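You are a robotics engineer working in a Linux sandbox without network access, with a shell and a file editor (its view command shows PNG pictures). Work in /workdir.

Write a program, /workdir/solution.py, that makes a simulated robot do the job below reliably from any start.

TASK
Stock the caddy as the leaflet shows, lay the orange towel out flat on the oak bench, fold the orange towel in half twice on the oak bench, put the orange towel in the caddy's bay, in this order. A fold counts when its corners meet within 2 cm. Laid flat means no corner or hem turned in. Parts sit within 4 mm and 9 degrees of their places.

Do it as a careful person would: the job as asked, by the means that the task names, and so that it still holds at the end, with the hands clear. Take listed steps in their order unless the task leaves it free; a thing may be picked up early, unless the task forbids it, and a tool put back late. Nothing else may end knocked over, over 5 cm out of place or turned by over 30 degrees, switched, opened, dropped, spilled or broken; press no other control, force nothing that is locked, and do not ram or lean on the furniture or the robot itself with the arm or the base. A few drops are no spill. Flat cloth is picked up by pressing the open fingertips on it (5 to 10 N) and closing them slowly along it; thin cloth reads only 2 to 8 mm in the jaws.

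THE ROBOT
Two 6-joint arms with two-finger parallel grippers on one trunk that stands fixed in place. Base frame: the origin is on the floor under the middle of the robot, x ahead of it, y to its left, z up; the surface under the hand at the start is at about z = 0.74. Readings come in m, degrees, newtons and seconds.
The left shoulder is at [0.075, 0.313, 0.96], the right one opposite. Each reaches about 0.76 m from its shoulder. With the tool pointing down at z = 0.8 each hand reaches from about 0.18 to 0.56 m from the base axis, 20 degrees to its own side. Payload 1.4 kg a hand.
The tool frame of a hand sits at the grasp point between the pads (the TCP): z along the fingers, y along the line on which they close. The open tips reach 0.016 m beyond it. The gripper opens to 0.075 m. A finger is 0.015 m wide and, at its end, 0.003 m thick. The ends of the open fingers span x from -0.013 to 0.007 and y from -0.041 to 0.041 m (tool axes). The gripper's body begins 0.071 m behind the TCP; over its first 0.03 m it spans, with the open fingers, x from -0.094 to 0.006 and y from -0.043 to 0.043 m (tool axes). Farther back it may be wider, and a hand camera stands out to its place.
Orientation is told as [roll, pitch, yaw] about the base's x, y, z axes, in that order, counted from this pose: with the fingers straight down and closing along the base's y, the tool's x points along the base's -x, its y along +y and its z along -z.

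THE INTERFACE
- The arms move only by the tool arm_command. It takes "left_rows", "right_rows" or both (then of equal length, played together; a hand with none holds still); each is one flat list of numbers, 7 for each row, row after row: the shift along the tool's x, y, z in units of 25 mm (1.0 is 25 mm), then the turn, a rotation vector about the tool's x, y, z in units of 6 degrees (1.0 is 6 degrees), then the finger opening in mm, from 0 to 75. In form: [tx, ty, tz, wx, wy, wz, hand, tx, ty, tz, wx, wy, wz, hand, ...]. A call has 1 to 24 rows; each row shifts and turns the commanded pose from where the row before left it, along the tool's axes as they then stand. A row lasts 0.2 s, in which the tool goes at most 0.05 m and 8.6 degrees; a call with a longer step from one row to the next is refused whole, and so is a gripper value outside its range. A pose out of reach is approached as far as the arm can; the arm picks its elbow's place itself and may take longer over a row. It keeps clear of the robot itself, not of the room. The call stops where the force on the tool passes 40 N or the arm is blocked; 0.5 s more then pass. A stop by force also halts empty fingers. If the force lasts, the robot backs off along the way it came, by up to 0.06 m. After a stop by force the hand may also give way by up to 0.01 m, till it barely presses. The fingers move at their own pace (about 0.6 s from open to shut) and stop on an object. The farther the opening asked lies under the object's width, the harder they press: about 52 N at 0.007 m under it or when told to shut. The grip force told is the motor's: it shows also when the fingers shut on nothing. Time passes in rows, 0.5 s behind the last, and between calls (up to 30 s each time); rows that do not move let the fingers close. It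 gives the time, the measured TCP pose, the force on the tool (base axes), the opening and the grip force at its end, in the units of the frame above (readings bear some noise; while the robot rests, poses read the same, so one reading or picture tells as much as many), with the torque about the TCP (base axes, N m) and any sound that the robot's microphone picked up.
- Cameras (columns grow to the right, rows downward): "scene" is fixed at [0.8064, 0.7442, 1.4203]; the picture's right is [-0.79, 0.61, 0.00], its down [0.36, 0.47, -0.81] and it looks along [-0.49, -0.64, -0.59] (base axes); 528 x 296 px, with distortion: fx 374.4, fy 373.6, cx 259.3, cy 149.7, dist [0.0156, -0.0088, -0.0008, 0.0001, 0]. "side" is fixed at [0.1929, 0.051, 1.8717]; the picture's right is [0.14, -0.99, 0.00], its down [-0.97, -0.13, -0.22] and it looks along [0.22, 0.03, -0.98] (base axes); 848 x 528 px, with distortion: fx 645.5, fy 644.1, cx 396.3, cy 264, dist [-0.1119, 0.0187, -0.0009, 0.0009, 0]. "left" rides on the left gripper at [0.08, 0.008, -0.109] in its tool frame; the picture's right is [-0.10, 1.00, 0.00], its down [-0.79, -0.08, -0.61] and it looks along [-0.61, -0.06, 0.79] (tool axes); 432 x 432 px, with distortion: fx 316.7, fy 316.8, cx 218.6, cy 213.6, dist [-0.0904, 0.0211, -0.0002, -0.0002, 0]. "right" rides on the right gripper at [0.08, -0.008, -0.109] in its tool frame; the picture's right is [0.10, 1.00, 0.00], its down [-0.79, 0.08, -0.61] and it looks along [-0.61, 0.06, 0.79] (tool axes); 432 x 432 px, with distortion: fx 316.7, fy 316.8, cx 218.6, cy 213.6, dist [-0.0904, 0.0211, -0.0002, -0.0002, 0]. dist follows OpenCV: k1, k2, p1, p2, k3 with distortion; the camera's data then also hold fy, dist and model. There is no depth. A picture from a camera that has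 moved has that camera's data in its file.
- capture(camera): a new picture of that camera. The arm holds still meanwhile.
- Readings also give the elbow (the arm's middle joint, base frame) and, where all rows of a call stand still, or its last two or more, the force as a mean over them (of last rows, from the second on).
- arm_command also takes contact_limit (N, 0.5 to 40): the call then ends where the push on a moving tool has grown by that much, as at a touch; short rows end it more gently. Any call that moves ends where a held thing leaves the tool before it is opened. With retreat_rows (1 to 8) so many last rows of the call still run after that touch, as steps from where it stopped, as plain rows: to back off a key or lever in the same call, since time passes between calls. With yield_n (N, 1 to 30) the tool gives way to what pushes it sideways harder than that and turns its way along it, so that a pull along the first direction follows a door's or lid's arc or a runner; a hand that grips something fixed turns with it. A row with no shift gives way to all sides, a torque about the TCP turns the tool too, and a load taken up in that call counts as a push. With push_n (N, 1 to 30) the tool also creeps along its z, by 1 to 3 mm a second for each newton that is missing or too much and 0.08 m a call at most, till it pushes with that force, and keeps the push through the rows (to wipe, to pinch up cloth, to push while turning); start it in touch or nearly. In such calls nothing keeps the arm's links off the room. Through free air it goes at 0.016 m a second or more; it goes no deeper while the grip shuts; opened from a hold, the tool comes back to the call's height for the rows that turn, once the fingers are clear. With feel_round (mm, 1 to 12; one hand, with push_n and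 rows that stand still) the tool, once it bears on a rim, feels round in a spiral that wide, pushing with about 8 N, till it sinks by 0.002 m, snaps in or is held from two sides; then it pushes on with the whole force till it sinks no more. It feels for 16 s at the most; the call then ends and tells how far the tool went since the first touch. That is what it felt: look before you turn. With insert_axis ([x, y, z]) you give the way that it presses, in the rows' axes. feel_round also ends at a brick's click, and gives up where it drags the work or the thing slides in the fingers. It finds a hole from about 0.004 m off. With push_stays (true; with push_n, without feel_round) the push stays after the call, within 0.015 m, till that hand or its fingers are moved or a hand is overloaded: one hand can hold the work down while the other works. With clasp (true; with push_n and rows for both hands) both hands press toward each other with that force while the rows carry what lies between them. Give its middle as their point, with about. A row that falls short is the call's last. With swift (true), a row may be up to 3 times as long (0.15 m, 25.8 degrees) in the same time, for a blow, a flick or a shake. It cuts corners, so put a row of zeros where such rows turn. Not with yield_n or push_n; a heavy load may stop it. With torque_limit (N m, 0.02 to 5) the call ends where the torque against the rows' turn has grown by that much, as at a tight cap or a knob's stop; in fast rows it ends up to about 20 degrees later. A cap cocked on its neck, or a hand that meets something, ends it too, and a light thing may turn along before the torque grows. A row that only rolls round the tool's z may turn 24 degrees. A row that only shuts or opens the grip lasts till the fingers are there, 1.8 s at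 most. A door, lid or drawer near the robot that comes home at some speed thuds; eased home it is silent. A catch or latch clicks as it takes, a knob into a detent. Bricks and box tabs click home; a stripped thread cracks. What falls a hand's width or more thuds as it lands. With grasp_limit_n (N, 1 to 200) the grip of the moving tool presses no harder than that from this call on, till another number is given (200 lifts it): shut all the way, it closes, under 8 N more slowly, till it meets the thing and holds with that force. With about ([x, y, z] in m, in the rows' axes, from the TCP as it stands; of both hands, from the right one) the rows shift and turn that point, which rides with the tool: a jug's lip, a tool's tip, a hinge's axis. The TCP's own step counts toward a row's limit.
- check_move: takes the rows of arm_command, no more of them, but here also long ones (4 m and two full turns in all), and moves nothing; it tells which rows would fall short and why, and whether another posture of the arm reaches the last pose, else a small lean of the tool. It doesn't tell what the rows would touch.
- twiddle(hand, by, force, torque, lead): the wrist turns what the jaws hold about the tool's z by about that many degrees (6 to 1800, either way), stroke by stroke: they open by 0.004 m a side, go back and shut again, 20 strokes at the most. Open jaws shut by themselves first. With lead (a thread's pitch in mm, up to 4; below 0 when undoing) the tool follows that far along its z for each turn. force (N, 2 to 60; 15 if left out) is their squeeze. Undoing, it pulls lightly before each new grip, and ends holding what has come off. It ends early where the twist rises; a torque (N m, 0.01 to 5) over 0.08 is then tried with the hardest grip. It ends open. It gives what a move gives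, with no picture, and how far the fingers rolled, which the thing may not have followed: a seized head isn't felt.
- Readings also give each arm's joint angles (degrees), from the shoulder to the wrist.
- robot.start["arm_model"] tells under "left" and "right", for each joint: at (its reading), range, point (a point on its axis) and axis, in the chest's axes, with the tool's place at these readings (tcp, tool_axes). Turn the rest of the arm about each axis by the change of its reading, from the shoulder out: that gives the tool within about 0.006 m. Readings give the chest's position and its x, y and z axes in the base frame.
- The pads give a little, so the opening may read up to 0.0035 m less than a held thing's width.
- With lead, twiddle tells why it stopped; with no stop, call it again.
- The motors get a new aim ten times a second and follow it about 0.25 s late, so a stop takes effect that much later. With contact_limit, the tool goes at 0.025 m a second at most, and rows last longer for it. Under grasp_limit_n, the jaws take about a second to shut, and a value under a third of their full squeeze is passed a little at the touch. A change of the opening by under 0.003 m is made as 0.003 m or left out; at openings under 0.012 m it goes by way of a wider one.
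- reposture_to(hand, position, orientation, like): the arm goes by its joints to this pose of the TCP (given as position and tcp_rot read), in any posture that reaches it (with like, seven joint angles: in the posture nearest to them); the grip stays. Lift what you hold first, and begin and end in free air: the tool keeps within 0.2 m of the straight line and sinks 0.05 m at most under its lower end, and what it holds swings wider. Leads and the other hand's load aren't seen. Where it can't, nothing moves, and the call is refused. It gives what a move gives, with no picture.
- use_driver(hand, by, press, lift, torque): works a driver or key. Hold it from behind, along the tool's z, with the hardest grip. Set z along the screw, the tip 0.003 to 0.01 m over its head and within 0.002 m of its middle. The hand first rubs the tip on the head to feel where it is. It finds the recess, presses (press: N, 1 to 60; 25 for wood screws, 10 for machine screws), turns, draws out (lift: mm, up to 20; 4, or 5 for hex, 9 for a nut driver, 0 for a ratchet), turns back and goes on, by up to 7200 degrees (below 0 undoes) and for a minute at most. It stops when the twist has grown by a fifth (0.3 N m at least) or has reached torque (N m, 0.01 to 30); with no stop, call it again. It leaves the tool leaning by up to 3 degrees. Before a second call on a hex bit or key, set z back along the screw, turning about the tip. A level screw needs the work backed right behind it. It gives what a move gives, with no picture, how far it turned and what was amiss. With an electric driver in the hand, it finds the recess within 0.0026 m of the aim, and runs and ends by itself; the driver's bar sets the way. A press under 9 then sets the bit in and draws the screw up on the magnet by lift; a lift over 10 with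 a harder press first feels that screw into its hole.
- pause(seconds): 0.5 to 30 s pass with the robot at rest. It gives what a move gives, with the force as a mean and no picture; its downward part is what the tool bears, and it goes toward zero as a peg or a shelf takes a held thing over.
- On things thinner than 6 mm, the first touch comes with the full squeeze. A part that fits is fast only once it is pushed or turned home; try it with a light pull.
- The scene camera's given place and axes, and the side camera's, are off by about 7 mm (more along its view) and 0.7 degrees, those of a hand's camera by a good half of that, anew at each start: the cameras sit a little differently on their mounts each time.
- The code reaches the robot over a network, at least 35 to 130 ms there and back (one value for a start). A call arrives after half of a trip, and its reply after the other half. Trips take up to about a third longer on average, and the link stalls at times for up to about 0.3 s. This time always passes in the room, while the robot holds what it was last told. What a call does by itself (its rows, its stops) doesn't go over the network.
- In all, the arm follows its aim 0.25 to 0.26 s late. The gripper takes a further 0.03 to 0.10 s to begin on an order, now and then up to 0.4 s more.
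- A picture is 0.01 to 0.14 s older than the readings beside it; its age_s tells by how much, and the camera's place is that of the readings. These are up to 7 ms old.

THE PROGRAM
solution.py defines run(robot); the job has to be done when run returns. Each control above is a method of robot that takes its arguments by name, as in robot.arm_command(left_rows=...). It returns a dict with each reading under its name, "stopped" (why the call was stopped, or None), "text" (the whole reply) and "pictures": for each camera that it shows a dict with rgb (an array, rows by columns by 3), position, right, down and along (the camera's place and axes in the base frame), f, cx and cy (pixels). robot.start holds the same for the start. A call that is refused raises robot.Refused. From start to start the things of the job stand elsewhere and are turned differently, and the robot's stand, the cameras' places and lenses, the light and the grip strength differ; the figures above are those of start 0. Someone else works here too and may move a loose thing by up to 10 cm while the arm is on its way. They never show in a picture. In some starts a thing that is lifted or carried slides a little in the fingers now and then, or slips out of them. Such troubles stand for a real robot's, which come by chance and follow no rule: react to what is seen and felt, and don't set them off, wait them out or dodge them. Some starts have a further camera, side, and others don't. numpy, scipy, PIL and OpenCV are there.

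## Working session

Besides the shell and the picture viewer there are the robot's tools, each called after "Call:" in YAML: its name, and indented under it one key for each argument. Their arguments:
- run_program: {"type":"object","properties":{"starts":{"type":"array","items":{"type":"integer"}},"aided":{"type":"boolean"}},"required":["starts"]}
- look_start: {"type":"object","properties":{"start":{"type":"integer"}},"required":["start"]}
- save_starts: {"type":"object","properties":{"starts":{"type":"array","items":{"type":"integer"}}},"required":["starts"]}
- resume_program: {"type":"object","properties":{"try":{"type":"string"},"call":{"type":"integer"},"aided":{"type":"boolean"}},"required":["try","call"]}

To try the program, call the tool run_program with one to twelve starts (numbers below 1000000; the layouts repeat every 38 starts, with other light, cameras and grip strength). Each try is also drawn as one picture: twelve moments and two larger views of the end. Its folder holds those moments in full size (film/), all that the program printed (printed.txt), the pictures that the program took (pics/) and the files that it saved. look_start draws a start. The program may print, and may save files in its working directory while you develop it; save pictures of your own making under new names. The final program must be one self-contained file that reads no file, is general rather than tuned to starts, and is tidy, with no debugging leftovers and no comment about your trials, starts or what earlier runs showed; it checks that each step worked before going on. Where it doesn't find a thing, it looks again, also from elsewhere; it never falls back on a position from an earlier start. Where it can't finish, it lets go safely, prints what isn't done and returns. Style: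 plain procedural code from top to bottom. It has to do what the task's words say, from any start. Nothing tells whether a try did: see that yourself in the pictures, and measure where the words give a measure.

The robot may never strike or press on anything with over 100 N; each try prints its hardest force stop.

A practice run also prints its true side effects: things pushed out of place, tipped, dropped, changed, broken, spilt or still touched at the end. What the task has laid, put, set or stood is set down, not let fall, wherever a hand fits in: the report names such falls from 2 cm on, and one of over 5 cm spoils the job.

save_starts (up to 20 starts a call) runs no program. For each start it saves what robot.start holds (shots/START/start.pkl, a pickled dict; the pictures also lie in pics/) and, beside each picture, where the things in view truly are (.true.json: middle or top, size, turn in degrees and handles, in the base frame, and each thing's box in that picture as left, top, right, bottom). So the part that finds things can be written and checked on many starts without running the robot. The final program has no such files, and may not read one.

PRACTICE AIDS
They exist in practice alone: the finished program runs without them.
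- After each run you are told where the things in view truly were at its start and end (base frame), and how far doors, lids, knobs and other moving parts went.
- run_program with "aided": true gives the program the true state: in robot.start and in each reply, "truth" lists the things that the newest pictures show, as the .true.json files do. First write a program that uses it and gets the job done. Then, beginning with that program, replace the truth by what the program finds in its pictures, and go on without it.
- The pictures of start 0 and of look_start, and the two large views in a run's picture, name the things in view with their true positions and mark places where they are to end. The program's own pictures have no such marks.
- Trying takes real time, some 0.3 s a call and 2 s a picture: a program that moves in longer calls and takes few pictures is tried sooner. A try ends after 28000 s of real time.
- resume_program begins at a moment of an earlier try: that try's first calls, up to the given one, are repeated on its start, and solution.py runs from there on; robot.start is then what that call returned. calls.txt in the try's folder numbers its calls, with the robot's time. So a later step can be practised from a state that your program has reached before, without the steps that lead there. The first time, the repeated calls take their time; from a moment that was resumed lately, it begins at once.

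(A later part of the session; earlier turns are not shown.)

```bash
cd /workdir; sed -n 1,420p src/towel.py
```

```text
# ---------------------------------------------------------------- seeing the towel

SIDE = 0.31
FINE = 0.002
CLOTH_Z = BENCH_Z + 0.003


def dark_lines(view):
    """How much darker each pixel is than what lies to both sides of it, as at a crease or a loose edge."""
    shade = np.log(cv2.GaussianBlur(view["colour"][..., :2].sum(-1), (0, 0), 1.0) + 20)
    return cv2.morphologyEx(shade, cv2.MORPH_BLACKHAT, cv2.getStructuringElement(cv2.MORPH_ELLIPSE, (11, 11)))


def cloth_map(views, middle, z=CLOTH_Z):
    """The towel as seen from above on a fine grid: how deep inside it each cell lies, its creases, and its outline, anticlockwise.

    A view that is at odds with the others is left out."""
    span = np.arange(-0.32, 0.32, FINE)
    points = np.stack(np.broadcast_arrays(middle[0] + span[:, None], middle[1] + span[None, :], z), -1)
    layers = np.array([[sample(image, pixels) for image in (view["clear"], colour_mask(view, "orange"), dark_lines(view))] for view in views for pixels in [project(view, points)]])
    clear, orange, dark = np.moveaxis(layers * (layers[:, :1] > 0.99), 1, 0)
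    odds = (clear * np.abs(orange - orange.sum(0) / np.maximum(clear.sum(0), 1))).sum((1, 2)) * FINE ** 2
    log('odds', odds.round(4))  #dev
    clear, orange, dark = (layer[odds < 0.003 + 1.6 * np.median(odds)] for layer in (clear, orange, dark))
    origin, seen, share = points[0, 0], clear.sum(0), orange.sum(0) / np.maximum(clear.sum(0), 1)
    labels, count = ndimage.label(ndimage.binary_closing(ndimage.binary_opening(share > 0.5, iterations=2), iterations=2))
    if not count or np.bincount(labels.ravel())[1:].max() * FINE ** 2 < 0.004:
        return None
    mask = ndimage.binary_erosion(ndimage.binary_fill_holes(labels == 1 + np.argmax(np.bincount(labels.ravel())[1:])))
    cells = max(cv2.findContours(mask.T.astype(np.uint8), cv2.RETR_EXTERNAL, cv2.CHAIN_APPROX_NONE)[0], key=len)[::-1, 0]
    ring = ndimage.gaussian_filter1d(cells * FINE, 1.0, axis=0, mode="wrap")
    run = np.concatenate([[0], np.cumsum(np.linalg.norm(np.roll(ring, -1, 0) - ring, axis=1))])
    outline = np.column_stack([np.interp(np.arange(0, run[-1], FINE), run[:-1], ring[:, k], period=run[-1]) for k in (0, 1)])
    return {"origin": origin, "creases": (dark > 0.06).sum(0) >= 2, "outline": origin + np.pad(outline, ((0, 0), (0, 1))), "area": mask.sum() * FINE ** 2,
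            "depth": FINE * (ndimage.distance_transform_edt(mask) - ndimage.distance_transform_edt(~mask)).astype(np.float32),
            "middle": origin + np.append(np.argwhere(mask).mean(0) * FINE, 0), "unseen": int((ndimage.binary_dilation(mask, iterations=3) & ~mask & (seen == 0)).sum())}


def depth_in(cloth, points):
    """How far inside the towel's outline the points lie."""
    return sample(cloth["depth"] + 1, (np.asarray(points) - cloth["origin"])[..., 1::-1] / FINE) - 1


def corners_of(cloth, reach=0.026):
    """The sharp corners of the outline: place, angle, and the ways along the two edges."""
    outline, k = cloth["outline"], round(reach / FINE)
    after, before = np.roll(outline, -k, 0) - outline, np.roll(outline, k, 0) - outline
    angle = np.degrees(np.arctan2(np.cross(after, before)[:, 2], (after * before).sum(1))) % 360
    sharpest = np.nonzero((angle == ndimage.minimum_filter1d(angle, 2 * k + 1, mode="wrap")) & (angle < 135))[0]
    return [{"at": outline[i] - 0.002 * unit(after[i] + before[i]), "angle": angle[i], "index": i} for i in sharpest]


def whole_hems(cloth):
    """The stretches of the outline that are straight, as long as a side and end in corners: how far each is from that, and its ends, anticlockwise."""
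    corners, hems = corners_of(cloth), []
    for a in corners:
        for b in corners:
            chord = b["at"] - a["at"]
            if abs(np.linalg.norm(chord) - SIDE) < 0.025 and max(a["angle"], b["angle"]) < 122:
                between = np.roll(cloth["outline"], -a["index"], 0)[:(b["index"] - a["index"]) % len(cloth["outline"])]
                bend = np.abs((between - a["at"]) @ cross(UP, unit(chord))).max()
                if bend < 0.025:
                    hems.append((150 * abs(np.linalg.norm(chord) - SIDE + 0.005) + 80 * bend + 0.04 * (abs(a["angle"] - 95) + abs(b["angle"] - 95)), a["at"], b["at"]))
    return hems


def box_of(cloth):
    """The four corners, anticlockwise, of the straight sides that best fit the outline."""
    outline = cloth["outline"]
    box = np.pad(cv2.boxPoints(cv2.minAreaRect((outline[:, :2] * 1000).astype(np.float32))) / 1000.0, ((0, 0), (0, 1))) + outline[0, 2] * UP
    box = box[np.argsort([bearing(corner - box.mean(0)) for corner in box])]
    normals, offsets = [], []
    for a, b in zip(box, np.roll(box, -1, 0)):
        along, inward = ((outline - a) @ np.column_stack([unit(b - a), cross(UP, unit(b - a))])).T
        own = (np.abs(along / np.linalg.norm(b - a) - 0.5) < 0.4) & (inward < 0.3 * np.linalg.norm(box - np.roll(box, 1, 0), axis=1).min())
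        slope, start = np.polyfit(along[own], inward[own], 1) if own.sum() > 5 else (0.0, 0.0)
        normals.append(cross(UP, unit(b - a)) - slope * unit(b - a))
        offsets.append(normals[-1] @ a + start)
    return np.array([np.linalg.solve([normals[k - 1], normals[k], UP], [offsets[k - 1], offsets[k], outline[0, 2]]) for k in range(4)])


def shows_as(cloth, least, most, share=0.97, blunt=0.013):
    """Whether the towel fills that share of a box whose short and long sides lie between these lengths, and comes that near to its corners."""
    box = box_of(cloth)
    sides = np.linalg.norm(box - np.roll(box, 1, 0), axis=1).reshape(2, 2)
    sides = sides[:, np.argsort(sides.sum(0))]
    log('shape', np.round(box[:, :2], 3).tolist(), (sides.T * 1000).round().tolist(), depth_in(cloth, box).round(3), round(cloth['area'] / sides.mean(0).prod(), 3))  #dev
    return (sides > least).all() and (sides < most).all() and cloth["area"] > share * sides.mean(0).prod() and depth_in(cloth, box).min() > -blunt


def creased(cloth, depth):
    """Whether a crease or a loose edge shows farther inside the outline than this."""
    log('creases', [int((cloth["creases"] & (cloth["depth"] > d)).sum()) for d in (0.008, 0.012, 0.016, 0.02, 0.03)])  #dev
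    return (cloth["creases"] & (cloth["depth"] > depth)).sum() > 12


def is_flat(cloth):
    """Whether the towel shows as its whole square, with no corner or hem turned in."""
    return shows_as(cloth, SIDE - 0.017, SIDE + 0.016) and not creased(cloth, 0.01)


def note_towel(middle, way=heading(0), half=(SIDE / 2, SIDE / 2), height=0.05):
    state["things"]["towel"] = {"name": "towel", "at": np.array([*middle[:2], BENCH_Z]), "axes": rot(UP * math.radians(bearing(way))), "half": np.array(half), "top": BENCH_Z + height}


def see_towel(z=CLOTH_Z):
    """Both hands look down on the towel in turn. Where it isn't, they look over the bench for it."""
    for attempt in range(3):
        views, middle = [], state["things"].get("towel", {}).get("at")
        for hand in OTHER if middle is not None else ():
            park(OTHER[hand])
            state["grip"][hand] = 75.0
            for shift, tilt in ((-0.08, -15), (0.05, -5)):
                views.append(look_at(hand, middle + [shift, 0, 0], -0.6 * bearing(middle - ARM_BASE[hand]), tilt, 0.38))
        park("right")
        cloth = cloth_map([view for view in views if view], middle, z) if any(views) else None
        if cloth:
            box = box_of(cloth)
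            note_towel(box.mean(0), box[1] - box[0], np.linalg.norm(box[1:3] - box[:2], axis=1) / 2)
            CLOTHS.append(cloth); log('cloth', round(cloth['area'] / SIDE ** 2, 3), cloth['unseen'], cloth['middle'].round(3)); snap('seen', ('side',) * ('side' in state['robot'].start['pictures']) or ('scene',))  #dev
            if cloth["unseen"] < 10 or (attempt and np.linalg.norm(box.mean(0) - middle) < 0.03):
                return cloth
        else:
            park("left")
            note_heap(look_over(OUTLOOKS))
    return cloth


def edge_shift(view, start, end, outward):
    """How far outward of this line the view shows the towel's edge, or 0 if it doesn't show it."""
    steps = np.arange(-0.04, 0.04, 0.001)
    pixels = project(view, np.linspace(start, end, 16)[:, None] + steps[:, None] * outward)
    clear, orange = sample(view["clear"], pixels) > 0.99, sample(colour_mask(view, "orange"), pixels) > 0.5
    inside, beyond = (ndimage.minimum_filter1d(clear & part, 7, axis=1) for part in (orange, ~orange))
    found = np.array([steps[4 + np.argmax(row)] + 0.0005 for row in inside[:, :-8] & beyond[:, 8:] if row.any()])
    agreeing = max((found[np.abs(found - shift) < 0.003] for shift in found), key=len, default=[])
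    log('edge', len(found), len(agreeing), np.round(np.mean(agreeing), 4) if len(agreeing) else '')  #dev
    return float(np.mean(agreeing)) if len(agreeing) >= 4 else 0.0


def corner_of(cloth, way):
    """The corner of the towel's box that lies this way and to the right of it, and the two ways that lead outward from it."""
    box = box_of(cloth)
    k = int(np.argmax(box @ (way + cross(way, UP))))
    return box[k], np.array([unit(box[k] - box[k - 1]), unit(box[k] - box[(k + 1) % 4])])


def corner_score(shade, inside):
    """How well each cell of a picture from above shows as a corner: two edges lead away from it, beyond which it gets darker or the towel ends."""
    rim = ndimage.binary_dilation(inside) & ~ndimage.binary_erosion(inside, iterations=3, border_value=1)
    edges = []
    for turned in (np.asarray, np.transpose):
        drop = ndimage.maximum_filter1d(np.roll(turned(shade), 2, 0) - np.roll(turned(shade), -2, 0), 3, axis=0)
        drop = np.where(turned(rim), 0.1, np.clip(drop, -0.1, 0.1) * turned(inside))
        slanted = [np.mean([np.roll(drop, (round(slope * k), k), (0, 1)) for k in range(6, 50, 3)], axis=0) for slope in np.arange(-0.42, 0.43, 0.06)]
        edges.append(turned(np.max(slanted, axis=0)))
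    return np.minimum(*edges) * inside


def loose_corners(view, corner, ways):
    """The corners of the layers that the view shows near this corner of the towel: first the top layer's, then the outermost ones."""
    span = np.arange(-0.075, 0.03, 0.0005)
    points = corner + span[:, None, None] * ways[0] + span[None, :, None] * ways[1]
    pixels = project(view, points)
    labels, count = ndimage.label(ndimage.binary_opening(sample(colour_mask(view, "orange"), pixels) * (sample(view["clear"], pixels) > 0.99) > 0.5, iterations=2))
    inside = labels == 1 + np.argmax(np.bincount(labels.ravel(), minlength=2)[1:])
    score = corner_score(cv2.GaussianBlur(sample(np.log(view["colour"][..., :2].sum(-1) + 20), pixels), (0, 0), 1.2), inside)[60:, 60:]
    points, inside = points[60:, 60:], inside[60:, 60:]
    if inside.sum() < 400:
        return []
    outermost = [points[inside][np.argmax(points[inside] @ (slant @ ways))] for slant in np.array([[1, 1], [2.1, 1], [1, 2.1]])]
    peaks = points[(score > 0.05) & (score == ndimage.maximum_filter(score, 7))]
    return [min(peaks, key=lambda peak: peak @ ways.sum(0), default=outermost[0])] + outermost


def see_corners(hand, cloth, way, top):
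    """The hand looks straight down on a corner of the folded towel, whose top lies at that height, for the corners of its layers."""
    corner, ways = corner_of(cloth, way)
    park(OTHER[hand])
    state["grip"][hand] = 75.0
    view = look_at(hand, corner - 0.008 * ways.sum(0), 0, -22, 0.21)
    corners = loose_corners(view, np.append(corner[:2], top - 0.001), ways) if view else []
    log('CORNERS', hand, round(top, 3), round(1000 * spread(corners)), (np.array(corners + [corner])[:, :2] * 1000).round(1).tolist(), ways[0].round(3).tolist(), true_corners())  #dev
    return corners


def spread(corners):
    """The widest distance between these corners, seen from above."""
    return max((np.linalg.norm((a - b)[:2]) for a in corners for b in corners), default=math.inf)


def bounds(corners, ways):
    """The middle and the outer corner of the least box, along these ways, that holds the corners."""
    own, back = np.array(corners) @ ways.T, np.linalg.pinv(ways).T
    return (own.min(0) + own.max(0)) / 2 @ back, own.max(0) @ back


# ---------------------------------------------------------------- handling cloth
# A hold is where the fingertips touch the cloth and how the hand is turned: x, y, z, yaw, tilt and lean.
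# The tilt keeps both fingertips level; the lean raises the left one.

TIP = np.array([0.005, 0.0, 0.016])
LOW_TILTS, HIGH_TILTS = range(-12, 43, 6), range(-11, 71, 9)
GOOD = 6.0
THINNEST = 0.0016
SIDES = {"left": 1, "right": -1}


def hold_pose(hold):
    R = rot(heading(hold[3]) * math.radians(hold[5])) @ tool_axes(hold[3], hold[4])
    return hold[:3] - R @ TIP, R


def hold_now(hand):
    p, R = tool_now(hand)
    yaw, lean, back = Rotation.from_matrix(R @ TOOL_DOWN.T).as_euler("ZXY", degrees=True)
    return np.array([*(p + R @ TIP), yaw, -back, lean])


def shifted(hold, shift):
    return hold + np.pad(shift, (0, 3))


def above(hold, height):
    return shifted(hold, height * UP)


def off_trunk(hand, hold):
    """The hold, tilted or set forward as far as it takes to keep the hand off the robot's trunk."""
    changes = sorted(((ahead, more) for ahead in np.arange(0, 0.06, 0.003) for more in range(-30, 31, 2)), key=lambda change: 3000 * change[0] + abs(change[1]))
    holds = (hold + [ahead, 0, 0, 0, more, 0] for ahead, more in changes if not more or LOW_TILTS[0] <= hold[4] + more <= 46)
    return next((near for near in holds if to_trunk(hold_pose(near)) > 0.005 and (near[4] == hold[4] or within_reach(hand, hold_pose(near)) > 0)), hold)


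def lead(stations, step=0.02, **options):
    """Leads the hands together through the stations, each of which gives a hold for every hand."""
    stations = [{hand: hold_now(hand) for hand in stations[0]}] + [{hand: off_trunk(hand, hold) for hand, hold in holds.items()} for holds in stations]
    paths = {hand: [] for hand in stations[0]}
    for a, b in zip(stations, stations[1:]):
        count = max(steps_between(hold_pose(a[hand]), hold_pose(b[hand]), step) for hand in paths)
        for hand in paths:
            paths[hand] += [read_joints(hand, *hold_pose(hold)) for hold in np.linspace(a[hand], b[hand], count + 1)[1:]]
    return command(paths, **options)


def ease(hand, hold, opening=0.04):
    """The merit of a hold: the degrees that the joints have left there, or 1 for each 3 mm of clearance."""
    reach = within_reach(hand, hold_pose(hold))
    return min(reach, clearance(hand, hold_pose(hold), opening, None, ("towel", "bench")) / 0.003 - 2, GOOD) if reach > -8 else reach


def best_of(candidates, merits):
    """The first of the candidates whose least merit is the highest, after that merit."""
    best = -math.inf, None
    for candidate in candidates:
        least = GOOD
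        for merit in merits(candidate):
            least = min(least, merit)
            if least <= best[0] + 0.1:
                break
        else:
            best = least, candidate
        if best[0] >= GOOD:
            break
    return best


def hold_options(hand, places, tilt, tilts, opening=0.04):
    """Holds at these places, rows of cost, point, yaw and lean, with each tilt: their merits and the holds, the best first."""
    options = [(min(merit, 4 * merit) - cost - 0.04 * abs(hold[4] - tilt), hold) for cost, point, yaw, lean in places
               for hold in (np.array([*point, yaw, t, lean]) for t in tilts) for merit in [ease(hand, hold, opening)]]
    return sorted(options, key=lambda option: -option[0])[:40]


def best_station(options):
    """The holds, one from each hand's options, that suit best and keep the arms apart, after their merit."""
    if len(options) == 1:
        return next((choices[0][0], {hand: choices[0][1]}) for hand, choices in options.items())
    left, right = ([(merit, hold, arm_balls(hand, read_joints(hand, *hold_pose(hold)))) for merit, hold in options[hand]] for hand in OTHER)
    merit, a, b = max(((min(a[0], b[0]) + 0.5 * max(a[0], b[0]) + 1000 * min(apart(a[2], b[2]) - 0.022, 0), a[1], b[1]) for a in left for b in right), key=lambda choice: choice[0])
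    return merit / 1.5, {"left": a, "right": b}


def station(wishes, twists=(0, -12, 12, -28, 28), leans=(1.0, 0.6, 0.3, 0.0)):
    """The holds nearest to the wished ones that the hands can take, at the same points."""
    tilts = LOW_TILTS if min(wish[2] for wish in wishes.values()) < 0.8 else HIGH_TILTS
    merit, holds = best_station({hand: hold_options(hand, [(0.1 * abs(twist) + 0.08 * abs(lean - wish[5]), wish[:3], wish[3] + twist, lean)
                                                           for twist in twists for lean in {part * wish[5] for part in leans}], wish[4], tilts) for hand, wish in wishes.items()})
    log('station', round(merit, 1), {h[0]: np.round(v, 3).tolist() for h, v in holds.items()})  #dev
    return holds


def pinch_places(cloth, corner, yaw, opening, margin):
    """For yaws about this one, the place nearest to the corner that has both open fingertips on the cloth."""
    span = np.arange(-0.08, 0.081, 0.002)
    points, places = corner + np.stack(np.meshgrid(span, span, [0.0]), -1).reshape(-1, 3), []
    for turn in range(-165, 166, 15):
        tips = [points + s * (opening / 2 + 0.002) * heading(yaw + turn + 90) + a * heading(yaw + turn) for s in (-1, 1) for a in (-0.002, 0.004)]
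        far = np.linalg.norm(points - corner, axis=1) + (np.min([depth_in(cloth, tip) for tip in tips], axis=0) < margin)
        places.append((0.05 * abs(turn) + 150 * max(0.0, far.min() - 0.5 * opening - 1.5 * margin), points[np.argmin(far)], yaw + turn, 0.0))
    return places


def bear_on(hand, hold, force):
    """Lowers the fingers in small steps till they rest, and bears on them."""
    for _ in range(8):
        gap = hold_now(hand)[2] - hold[2]
        if gap < 0.001 or (nudge(hand, min(gap, 0.004))[2] > -0.0008 and gap < 0.003):
            break
    for push in (2.0, force):
        for _ in range(4):
            if press(hand, TIP, push)[2] > -0.0012:
                break
    log('pressed', hand, np.round((hold_now(hand) - hold) * [1000, 1000, 1000, 1, 1, 1], 1), state['reply'][hand + '_contact_force'], extra())  #dev


def touch_down(hand, hold, opening, force):
    """Sets the open fingers on the cloth. False if something is in the way or the hand doesn't get there."""
    if clearance(hand, hold_pose(hold), opening, None, ("towel", "bench")) < 0:
        log('IN THE WAY', hand, hold.round(3))  #dev
        return False
    state["grip"][hand], hover = 1000 * opening, min(hold[2] - BENCH_Z, 0.007) + 0.007
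    travel(hand, hold_pose(above(hold, hover + 0.022)), ("towel",))
    lead([{hand: above(hold, hover + 0.004)}], 0.008)
    settle(hand, hold_pose(above(hold, hover))[0], 0.0015)
    if np.linalg.norm((hold_now(hand) - above(hold, hover))[:3]) > 0.018:
        return False
    bear_on(hand, hold, force)
    return True


def rub(ways, force, opening=None):
    """Leads each hand through its holds while the fingertips bear down with this force."""
    paths = {hand: [read_joints(hand, *hold_pose(hold)) for hold in holds] for hand, holds in ways.items()}
    return command({hand: [q + give_of(hand, TIP, force, q) for q in path] for hand, path in paths.items()}, True, opening)


def closing_way(hold, way):
    """The level line along which the fingers close, pointing more or less that way."""
    return heading(hold[3] + 90) * np.sign(heading(hold[3] + 90) @ way)


def closed_to(width, hold, opening, inward, scoop):
    """The hold once the fingers have closed to this width, the inner one standing still. The hand leans on, up to the scoop's angle, to keep the outer one down."""
    first = math.radians(abs(hold[5]))
    lean = min(math.asin(min(1.0, opening * math.sin(first) / max(width, 0.001))), max(first, math.radians(scoop)))
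    shift = (opening * math.cos(first) - width * math.cos(lean)) / 2 * closing_way(hold, inward)
    return np.append(shifted(hold, shift)[:5], math.copysign(math.degrees(lean), hold[5]))


def scoop_for(hand, hold, opening, inward, most):
    """The most that the hand can lean over while its fingers close."""
    return next((scoop for scoop in range(most, 15, -8) if ease(hand, closed_to(0.014, hold, opening, inward, scoop), 0.025) > 0), 0)


def close_on(holds, opening, force, inward, most):
    """Closes the fingers slowly along the cloth; those on the inward side, if there is one, stay where they are."""
    for _ in range(3):
        ways, count = {}, int(max(width_now(hand) for hand in holds) / 0.004) + 1
        for hand, hold in holds.items():
            scoop = scoop_for(hand, hold, opening, inward, most)
            way = np.array([closed_to(width, hold, opening, inward, scoop) for width in np.linspace(width_now(hand), 0, count + 1)])
            ways[hand] = hold_now(hand) + way[1:] - way[0]
        if not (rub(ways, force, 0.0) or set_grip(holds, 0.0)):
            break
        for hand in holds:
            state["grip"][hand] = 1000 * width_now(hand)
            press(hand, TIP, force)
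    for hand in holds: log('closed', hand, np.round((hold_now(hand) - holds[hand]) * [1000, 1000, 1000, 1, 1, 1], 1), state['reply'][hand + '_contact_force'], width_now(hand), 'scoop', scoop, extra())  #dev


def has_cloth(hands, least):
    return all(width_now(hand) > least for hand in hands)


def release(ways, opening, stroke=0.0, onward=np.zeros(3), rise=0.0):
    """Opens the fingers bit by bit while the hands right themselves; of each pair only the one that is ahead along the hand's way moves.

    The other then rises by so much and strokes flat what they held, along that way and onward, and the hands go up."""
    holds = {hand: hold_now(hand) for hand in ways}
    ways = {hand: closing_way(holds[hand], way) for hand, way in ways.items()}
    stations = [{hand: shifted(hold, part * (opening - width_now(hand)) / 2 * ways[hand]) * [1, 1, 1, 1, 1, (1 - part) ** 2] for hand, hold in holds.items()}
                for part in np.linspace(0, 1, 9)[1:]]
    lead(stations, touching=True, opening=opening)
    snap('opened', ('scene',))  #dev
    risen = {hand: above(hold, rise) for hand, hold in stations[-1].items()}
    stroked = {hand: shifted(hold, stroke * (unit(ways[hand] + onward) + 0.2 * UP)) for hand, hold in risen.items()}
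    if stroke:
        lead([risen] * bool(rise) + [stroked], 0.006, touching=True)
    lead([{hand: above(hold, 0.025) for hand, hold in stroked.items()}, station({hand: above(hold, 0.06) for hand, hold in stations[-1].items()}, (0,))], 0.012)


def pinch(holds, opening, force, inward, least, scoop=0):
    """Presses the open fingers on the cloth, closes them along it and lifts a little. Lets go again if the jaws hold too little.

    Gives the holds with the fingers shut where the inner one stood, at the height at which each hand has felt the cloth."""
    if all(touch_down(hand, hold, opening, force) for hand, hold in holds.items()):
        for hand in holds: look(hand)  #dev
        felt = {hand: np.array([*(hold_now(hand) + np.pad(opening / 2 * closing_way(hold, inward), (0, 3)))[:2],
                                CLOTH_Z + np.clip(hold_now(hand)[2] - hold[2], -0.004, 0.003), *hold[3:]]) for hand, hold in holds.items()}
        close_on(holds, opening, force, inward, scoop)
        if scoop: snap('scooped', ('scene',)); [look(hand) for hand in holds]  #dev
        lead([{hand: np.array([*hold_now(hand)[:2], hold[2] + 0.01, *hold[3:]]) for hand, hold in holds.items()}], 0.004)
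        if has_cloth(holds, least):
            return felt
    log('PINCH FAILED', [width_now(hand) for hand in holds])  #dev
    release({hand: -inward for hand in holds}, opening)
    return None


def carry(stations, least, step=0.015):
    """Leads the hands through the stations with the cloth. False if they lose it or don't get there."""
    for _ in range(3):
        if not lead(stations, step, touching=True) or not has_cloth(stations[0], least):
            break
        away = [sum(np.linalg.norm((hold_now(hand) - hold)[:3]) for hand, hold in holds.items()) for holds in stations]
        stations = stations[min(int(np.argmin(away)) + 1, len(stations) - 1):]
    return has_cloth(stations[0], least) and all(np.linalg.norm((hold_now(hand) - hold)[:3]) < 0.04 for hand, hold in stations[-1].items())
```

```bash
cd /workdir; sed -n 420,700p src/towel.py
```

```text
    return has_cloth(stations[0], least) and all(np.linalg.norm((hold_now(hand) - hold)[:3]) < 0.04 for hand, hold in stations[-1].items())


def put_down(hands):
    """Lowers the hands, and what cloth they still hold, to the nearest free part of the bench, and lets go there."""
    log('PUT DOWN', [width_now(hand) for hand in hands])  #dev
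    here = {hand: hold_now(hand) for hand in hands}
    shifts = sorted((np.array([x, y, 0]) for x in np.arange(-0.2, 0.21, 0.02) for y in np.arange(-0.5, 0.51, 0.02)), key=np.linalg.norm)
    places = {hand: np.array([*hold[:2], CLOTH_Z + 0.025]) for hand, hold in here.items()}
    shift = next((shift for shift in shifts for points in [shift + list(places.values())]
                  if gaps(points, ("towel", "bench")).min() > 0.06 and points[:, 0].min() > max(state["front"] + 0.04, 0.27)), shifts[0])
    if any(width_now(hand) > THINNEST for hand in hands):
        carry([station({hand: shifted(hold, shift) for hand, hold in here.items()}),
               station({hand: np.array([*(places[hand] + shift), hold[3], 10, 0]) for hand, hold in here.items()})], -1)
    release({hand: np.zeros(3) for hand in hands}, 0.05)


# ---------------------------------------------------------------- making room

def patch_points(middle, ahead):
    span = np.linspace(-SIDE / 2, SIDE / 2, 11)
    return middle + np.array([[a, b] for a in span for b in span if max(abs(a), abs(b)) > SIDE / 2 - 0.001]) @ [ahead, cross(UP, ahead)]


def best_patch():
    """The best patch of the bench for the spread towel: its merit, its middle and the way that its far hem faces."""
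    def merits(patch):
        _, middle, ahead = patch
        yield GOOD - 25 * max(0.0, middle[1] - 0.08) - 40 * max(0.0, 0.035 - middle[1])
        for without, more, liked in ((("leaflet",), 0.0, 0.04), ((), 0.008, 0.024)):
            room = gaps(patch_points(middle, ahead), ("bench", "towel") + without).min() + more
            yield min(GOOD * room / liked, (room - 0.01) / 0.0005)
        for hand, side in (("right", -1), ("left", 1)):
            holds = [np.array([*(middle + (SIDE / 2 - 0.012) * ahead + side * (SIDE / 2 - inset) * cross(UP, ahead)), bearing(ahead) - side * yaw, tilt, 0])
                     for inset in (0.025, 0.055) for yaw, tilt in ((60, 18), (60, 30), (45, 24), (45, 30), (45, 36))]
            yield best_of(holds, lambda hold: [3 + ease(hand, hold)])[0]

    best = max(state["front"] + 0.018, 0.27)
    patches = [(abs(y - 0.05) + 0.006 * abs(turn) + 3 * abs(near - best), np.array([near + SIDE / 2 * (1 + math.sin(math.radians(abs(turn)))), y, CLOTH_Z]), heading(turn))
               for turn in (0, -6, 6, -12, 12) for near in best + np.arange(-0.035, 0.03, 0.007) if near > state["front"] + 0.008 for y in np.arange(-0.1, 0.2, 0.008)]
    merit, (_, middle, ahead) = best_of(sorted(patches, key=lambda patch: patch[0]), merits)
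    return merit, middle, ahead


def see_tray():
    """Finds the tray anew."""
    park("right")
    for distance in (0.33, 0.42):
        at = state["things"]["tray"]["at"]
        views = [view for turn in (-25, 25) for view in [look_at("left", at, turn, -5, distance)] if view]
        tray = views and find_tray(views, at)
        log('tray', tray and (tray['at'].round(3), round(bearing(tray['axes'][:, 0])), round(tray['score'], 2)), TRUTH.get(NM['tray'], {}).get('centre'), TRUTH.get(NM['tray'], {}).get('yaw'))  #dev
        if tray:
            state["things"]["tray"] = dict(tray, name="tray")
            return True
    return False


def slide_tray(goal):
    """The left hand takes the empty tray by the middle of a long wall and slides it to the goal."""
    for _ in range(3):
        tray = state["things"].pop("tray")
        shift, across = goal - tray["at"], tray["axes"][:, 1] * np.sign(tray["axes"][1, 1])
        wall = tray["at"] + (TRAY_HALF[1] - 0.003) * across + 0.007 * UP
        hold = best_of([np.array([*wall, bearing(across) - 90, tilt, 0]) for tilt in sorted(LOW_TILTS, key=abs)], lambda hold: (ease("left", hold), ease("left", shifted(hold, shift))))[1]
        state["things"]["tray"], state["grip"]["left"] = tray, 40.0
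        travel("left", hold_pose(above(hold, 0.04)))
        lead([{"left": above(hold, 0.004)}], 0.008)
        settle("left", hold_pose(hold)[0], 0.0015)
        set_grip(["left"], 0.0, grasp_limit_n=200)
        log('tray held', width_now('left'), state['reply']['left_contact_force']); look('left')  #dev
        lead([{"left": shifted(hold_now("left"), shift + 0.001 * UP)}], 0.008, touching=True)
        look('left')  #dev
        set_grip(["left"], 0.03)
        lead([{"left": above(hold_now("left"), 0.05)}], 0.01)
        tray["at"] = goal
        if see_tray() and np.linalg.norm(state["things"]["tray"]["at"] - goal) < 0.015:
            return True
    return False


def make_room():
    """Chooses the patch for the towel, and slides the tray aside if it leaves too little room."""
    seen = "tray" in state["things"] and see_tray()
    merit, *patch = best_patch()
    if seen and merit < GOOD - 0.5:
        tray = state["things"].pop("tray")
        better, *wider = best_patch()
        state["things"]["tray"] = tray
        if better > merit + 0.5:
            state["tray home"] = tray["at"]
            places = [tray["at"] + [0, y, 0] for y in np.arange(0.02, max(0.03, state["left end"] - 0.06 - tray["at"][1]), 0.01)]
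            slide_tray(max(places, key=lambda at: min(gap_to_box(dict(tray, at=at), TRAY_HALF, TRAY_TOP, patch_points(*wider)).min(), 0.045)))
            merit, *patch = best_patch()
    log('patch', merit, patch)  #dev
    return patch


# ---------------------------------------------------------------- laying flat
# Two corners are pinched, and the towel is hung from them, drawn taut and led down a slope, so that its free end lands
# first. From a heap that leaves a hem straight, and hung by a whole hem the towel lies flat.

CORNER_PINCHES = ((0.05, 0.008), (0.06, 0.012), (0.07, 0.014))
LEAST_SPAN = 0.2


def slope_to(middle, way):
    """The points of the slope on which a hanging towel is laid on the patch, clear of the leaflet and of the bench's edge."""
    top, foot = -0.19, 0.135
    if way[0] > 0.7:
        top = max(top, 0.235 - middle[0])
    if way[0] < -0.7:
        top = next((along for along in np.arange(top, -0.12, 0.005) if gaps(np.array([middle + along * way + side * cross(UP, way) for side in (-0.15, 0.15)]),
                                                                          ("bench", "towel", "tray", "caddy") + SUPPLIES).min() > 0.035), -0.12)
        foot = min(top + 0.325, middle[0] - max(state["front"] + 0.035, 0.25))
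    return [middle + top * way + 0.337 * UP] + [middle + (top + part * (foot - top)) * way + (0.29 - 0.285 * part) * UP for part in (0, 0.25, 0.55, 0.88, 1)]


def plan_hanging(cloth, a, b, ahead, opening, margin):
    """The holds at these two corners, after their merit, and the way that the towel is then laid."""
    plans = [(-math.inf, None, None)]
    for corners, way in (({"left": b, "right": a}, ahead), ({"left": a, "right": b}, -ahead)):
        yaw = bearing(corners["left"] - corners["right"]) - 90
        if abs(wrap(yaw - bearing(ahead))) < 115:
            merit, holds = best_station({hand: hold_options(hand, pinch_places(cloth, corners[hand], yaw - 12 * side, opening, margin), 15, LOW_TILTS, opening)
                                         for hand, side in SIDES.items()})
            plans.append((merit - 0.01 * abs(wrap(yaw - bearing(ahead))), holds, way))
    return max(plans, key=lambda plan: plan[0])


def hang_and_lay(holds, way, middle, ahead, opening):
    """Hangs the towel from the holds and lays it on the patch, the held hem facing that way."""
    chord, start = (holds["left"] - holds["right"])[:3], (holds["left"] + holds["right"])[:3] / 2
    span, turn = np.linalg.norm(chord), wrap(bearing(ahead) + 90 - bearing(chord))
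    turns = {hand: np.clip(wrap(hold[3] + turn - bearing(ahead)), -50, 50) + bearing(ahead) - hold[3] for hand, hold in holds.items()}
    slope, left = slope_to(middle, way), cross(UP, ahead)

    def pair(point, width, part=1.0):
        return station({hand: np.array([*(point + side * width / 2 * heading(bearing(chord) + part * turn)), holds[hand][3] + part * turns[hand], 25, 0]) for hand, side in SIDES.items()})

    pivot = np.array([0.42, 0.6 * middle[1], CLOTH_Z])
    done = carry([pair(start + min(1.0, 2 * part) * (pivot - start) + height * UP, span - 0.01 * part, part)
                  for part, height in ((0.0, 0.06), (0.25, 0.16), (0.5, 0.23), (0.75, 0.28), (1.0, 0.31))] + [pair(slope[0], span - 0.01)], THINNEST, 0.02)
    snap('hung', ('scene',))  #dev
    if done:
        top = pair(slope[0], span + 0.02)
        for wanted in np.arange(span, 0.45, 0.012):
            lead([{hand: shifted(top[hand], side * (wanted - span - 0.02) / 2 * left) for hand, side in SIDES.items()}], touching=True)
            taut = np.linalg.norm((hold_now("left") - hold_now("right"))[:3])
            log('span', round(wanted, 3), round(taut, 4), width_now('left'), width_now('right'))  #dev
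            if wanted - taut > 0.011 or not has_cloth(holds, THINNEST):
                break
        snap('taut', ('scene',))  #dev
        done = carry([pair(point, min(taut, SIDE)) for point in slope[1:]], -1, 0.02)
        snap('lain', ('scene',))  #dev
    if done:
        release({hand: side * left for hand, side in SIDES.items()}, opening, 0.022, way)
    else:
        put_down(holds)
    note_towel(middle, ahead)


def on_caddy(points):
    return gap_to_box(state["things"]["caddy"], CADDY_HALF, CADDY_TOP, points).min() < 0


def draw_out(cloth, facing, middle, opening, margin):
    """One hand takes the corner that faces this way and draws the towel out long across the patch. False if it catches nothing."""
    plans = []
    for turn in (0, 90, 180, 270):
        corner = cloth["outline"][np.argmax(cloth["outline"] @ heading(facing + turn))]
        corner = corner + (CADDY_FLOOR - BENCH_Z) * UP * on_caddy(corner[None])
        for hand in OTHER:
            merit, hold = hold_options(hand, pinch_places(cloth, corner, bearing(corner - ARM_BASE[hand]), opening, margin), 15, LOW_TILTS, opening)[0]
            plans.append((min(merit, 0.1 * merit) - 0.01 * turn, hand, hold))
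    _, hand, hold = max(plans, key=lambda plan: plan[0])
    log('draw out', hand, hold.round(3))  #dev
    if not pinch({hand: hold}, opening, 8, np.zeros(3), THINNEST):
        return False
    way = heading(90 * SIDES[hand])
    slope = [np.array([*point, bearing(point - ARM_BASE[hand]), 20, 0]) for point in slope_to(np.array([0.42, *middle[1:]]), way)]
    lifted = [shifted(hold, part * (slope[0] - hold)[:3] * [1, 1, 0] + height * UP) for part, height in ((0, 0.08), (0.1, 0.22), (0.3, 0.32))]
    if carry([station({hand: step}) for step in lifted + slope], THINNEST, 0.02):
        release({hand: way}, opening)
    else:
        put_down([hand])
    note_towel(middle)
    return True


def corner_pairs(cloth, facing, held):
    """Pairs of corners to hang the towel by, after their faults: whole hems, best the far one but not the one last held, and the outermost corners to each side."""
    pairs = [(fault + np.interp(out[0], (-1, 0, 1), (2, 4, 0)) + 6 * (held is not None and out @ held > 0.7), a, b) for fault, a, b in whole_hems(cloth) for out in [cross(unit(b - a), UP)]]
    points = np.array([corner["at"] for corner in corners_of(cloth)] if len(corners_of(cloth)) > 2 else cloth["outline"])
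    for quarter in range(4):
        ends = [points[np.argmax(points @ np.array([heading(facing + 90 * quarter + side) for side in (-spread, spread)]).T, axis=0)] for spread in (45, 65, 85)]
        pairs += [(11 + 2 * quarter, a, b) for a, b in ends if np.linalg.norm(b - a) > LEAST_SPAN][:1]
    return sorted(pairs, key=lambda pair: pair[0])


def plan_laying(cloth, facing, held, missed, ahead, opening, margin):
    """The best holds to hang the towel by, and the way to lay it, or None if the hands can't well take any. Pairs that were missed come last."""
    plans = []
    for fault, a, b in corner_pairs(cloth, facing, held):
        fault += 4 * sum(np.linalg.norm((a + b) / 2 - place) < 0.04 for place in missed[1:])
        if not plans or 0.3 * GOOD - fault > max(plan[0] for plan in plans):
            merit, holds, way = plan_hanging(cloth, a, b, ahead, opening, margin)
            plans += [(min(merit, 0.3 * merit) - fault, holds, way)] * bool(merit > -5)
            log('pair', round(fault, 1), a[:2].round(3), b[:2].round(3), round(merit, 1), holds and {h[0]: v[[0, 1, 3, 4]].round(3).tolist() for h, v in holds.items()})  #dev
    return max(plans, key=lambda plan: plan[0], default=(0, None, None))[1:]


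def is_ready(cloth, middle, ahead, passes):
    """Whether the towel lies flat on its patch, with room round it to be folded. Less is asked with each pass that was made."""
    planned, room = (gaps(points, ("bench", "towel", "leaflet")).min() for points in (patch_points(middle, ahead), cloth["outline"]))
    log('room', round(planned, 3), round(room, 3), round(cloth["outline"][:, 0].min() - state["front"], 3))  #dev
    return (is_flat(cloth) and cloth["area"] > (1.008 - 0.003 * passes) * SIDE ** 2 and np.linalg.norm(cloth["middle"] - middle) < 0.04
            and room > min(planned - 0.01, 0.024) - 0.002 * passes and cloth["outline"][:, 0].min() > state["front"] - 0.012 - 0.002 * passes)


def open_strip(cloth, middle, ahead):
    """Hangs the once folded towel by the near corners of its top layer alone, and lays it on the patch."""
    box, opening = box_of(cloth), 0.04
    first = int(np.argmin(box[:, 0] + np.roll(box[:, 0], -1)))
    for _ in range(4):
        merit, holds, way = plan_hanging(cloth, box[first], box[(first + 1) % 4], ahead, opening, 0.016)
        log('open strip', opening, round(merit, 1), holds)  #dev
        if merit < -5:
            return
        felt = pinch(holds, opening, 7, np.zeros(3), THINNEST)
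        if felt and max(width_now(hand) for hand in holds) < 0.0058:
            snap('pinched', ('scene',))  #dev
            return hang_and_lay(felt, way, middle, ahead, 0.05)
        if felt:
            log('THICK')  #dev
            release({hand: np.zeros(3) for hand in holds}, opening)
        opening += -0.005 if felt else 0.004


def lay_flat(middle, ahead):
    """Spreads the towel on the patch. Gives it as it is then seen, or None."""
    missed, held, opened = [], None, -9
    for count in range(20):
        cloth = see_towel()
        if not cloth or is_ready(cloth, middle, ahead, count):
            return cloth
        if count > opened + 2 and shows_as(cloth, (0.13, 0.28), (0.2, 0.35), 0.9, 0.035):
            open_strip(cloth, middle, ahead)
            missed, held, opened = [], None, count
            continue
        opening, margin = CORNER_PINCHES[len(missed) % 3]
        holds, way = plan_laying(cloth, 15 + 90 * (count - len(missed)), held, missed, ahead, opening, margin)
        if not holds or len(missed) > 3 or cloth["area"] < 0.32 * SIDE ** 2:
            missed, held = [] if draw_out(cloth, 225 + 90 * (count - len(missed)), middle, opening, margin) else missed + [cloth["middle"]], None
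        elif felt := pinch(holds, opening, 8, np.zeros(3), THINNEST):
            snap('pinched', ('scene',))  #dev
            hang_and_lay(felt, way, middle, ahead, 0.05)
            missed, held = [], way
        else:
            missed.append((holds["left"] + holds["right"])[:3] / 2)
    return None


# ---------------------------------------------------------------- folding
# A hem is pinched across, with the outer finger on the bench just beyond it, so that only a curl stands in the jaws.
# It is carried over in an arc, and the hand leans on to lay that curl out flat.

PLY = 0.006
# The three legs of a hem's way, rows of the part of the way and the height above its end: when it is turned over, and when it is only set right.
ARC = (((0.14, 0.045), (0.37, 0.08), (0.63, 0.08), (0.84, 0.05)), ((0.97, 0.012),), ((1.0, 0.0),))
HOP = (((0.0, 0.02),), ((1.0, 0.01),), ((1.0, 0.0),))
# By the number of layers: the opening, the push, how far beyond the hem the outer fingertip stands, at what level and how much
# lower than the inner one, how far the hand leans over as it closes, and the least that the shut jaws read when they hold them all.
PINCHES = {1: {"opening": 0.048, "push": 7, "beyond": 0.005, "level": BENCH_Z, "step": 0.0035, "scoop": 0, "least": THINNEST},
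           2: {"opening": 0.054, "push": 12, "beyond": 0.006, "level": BENCH_Z, "step": 0.0075, "scoop": 0, "least": 0.0035},
           4: {"opening": 0.074, "push": 12, "beyond": 0.008, "level": BENCH_Z, "step": 0.013, "scoop": 32, "least": 0.0135}}


def leaning(yaw, way, angle):
    """The lean that lays the hand over toward the way."""
    return -angle * float(heading(yaw + 90) @ way)
```

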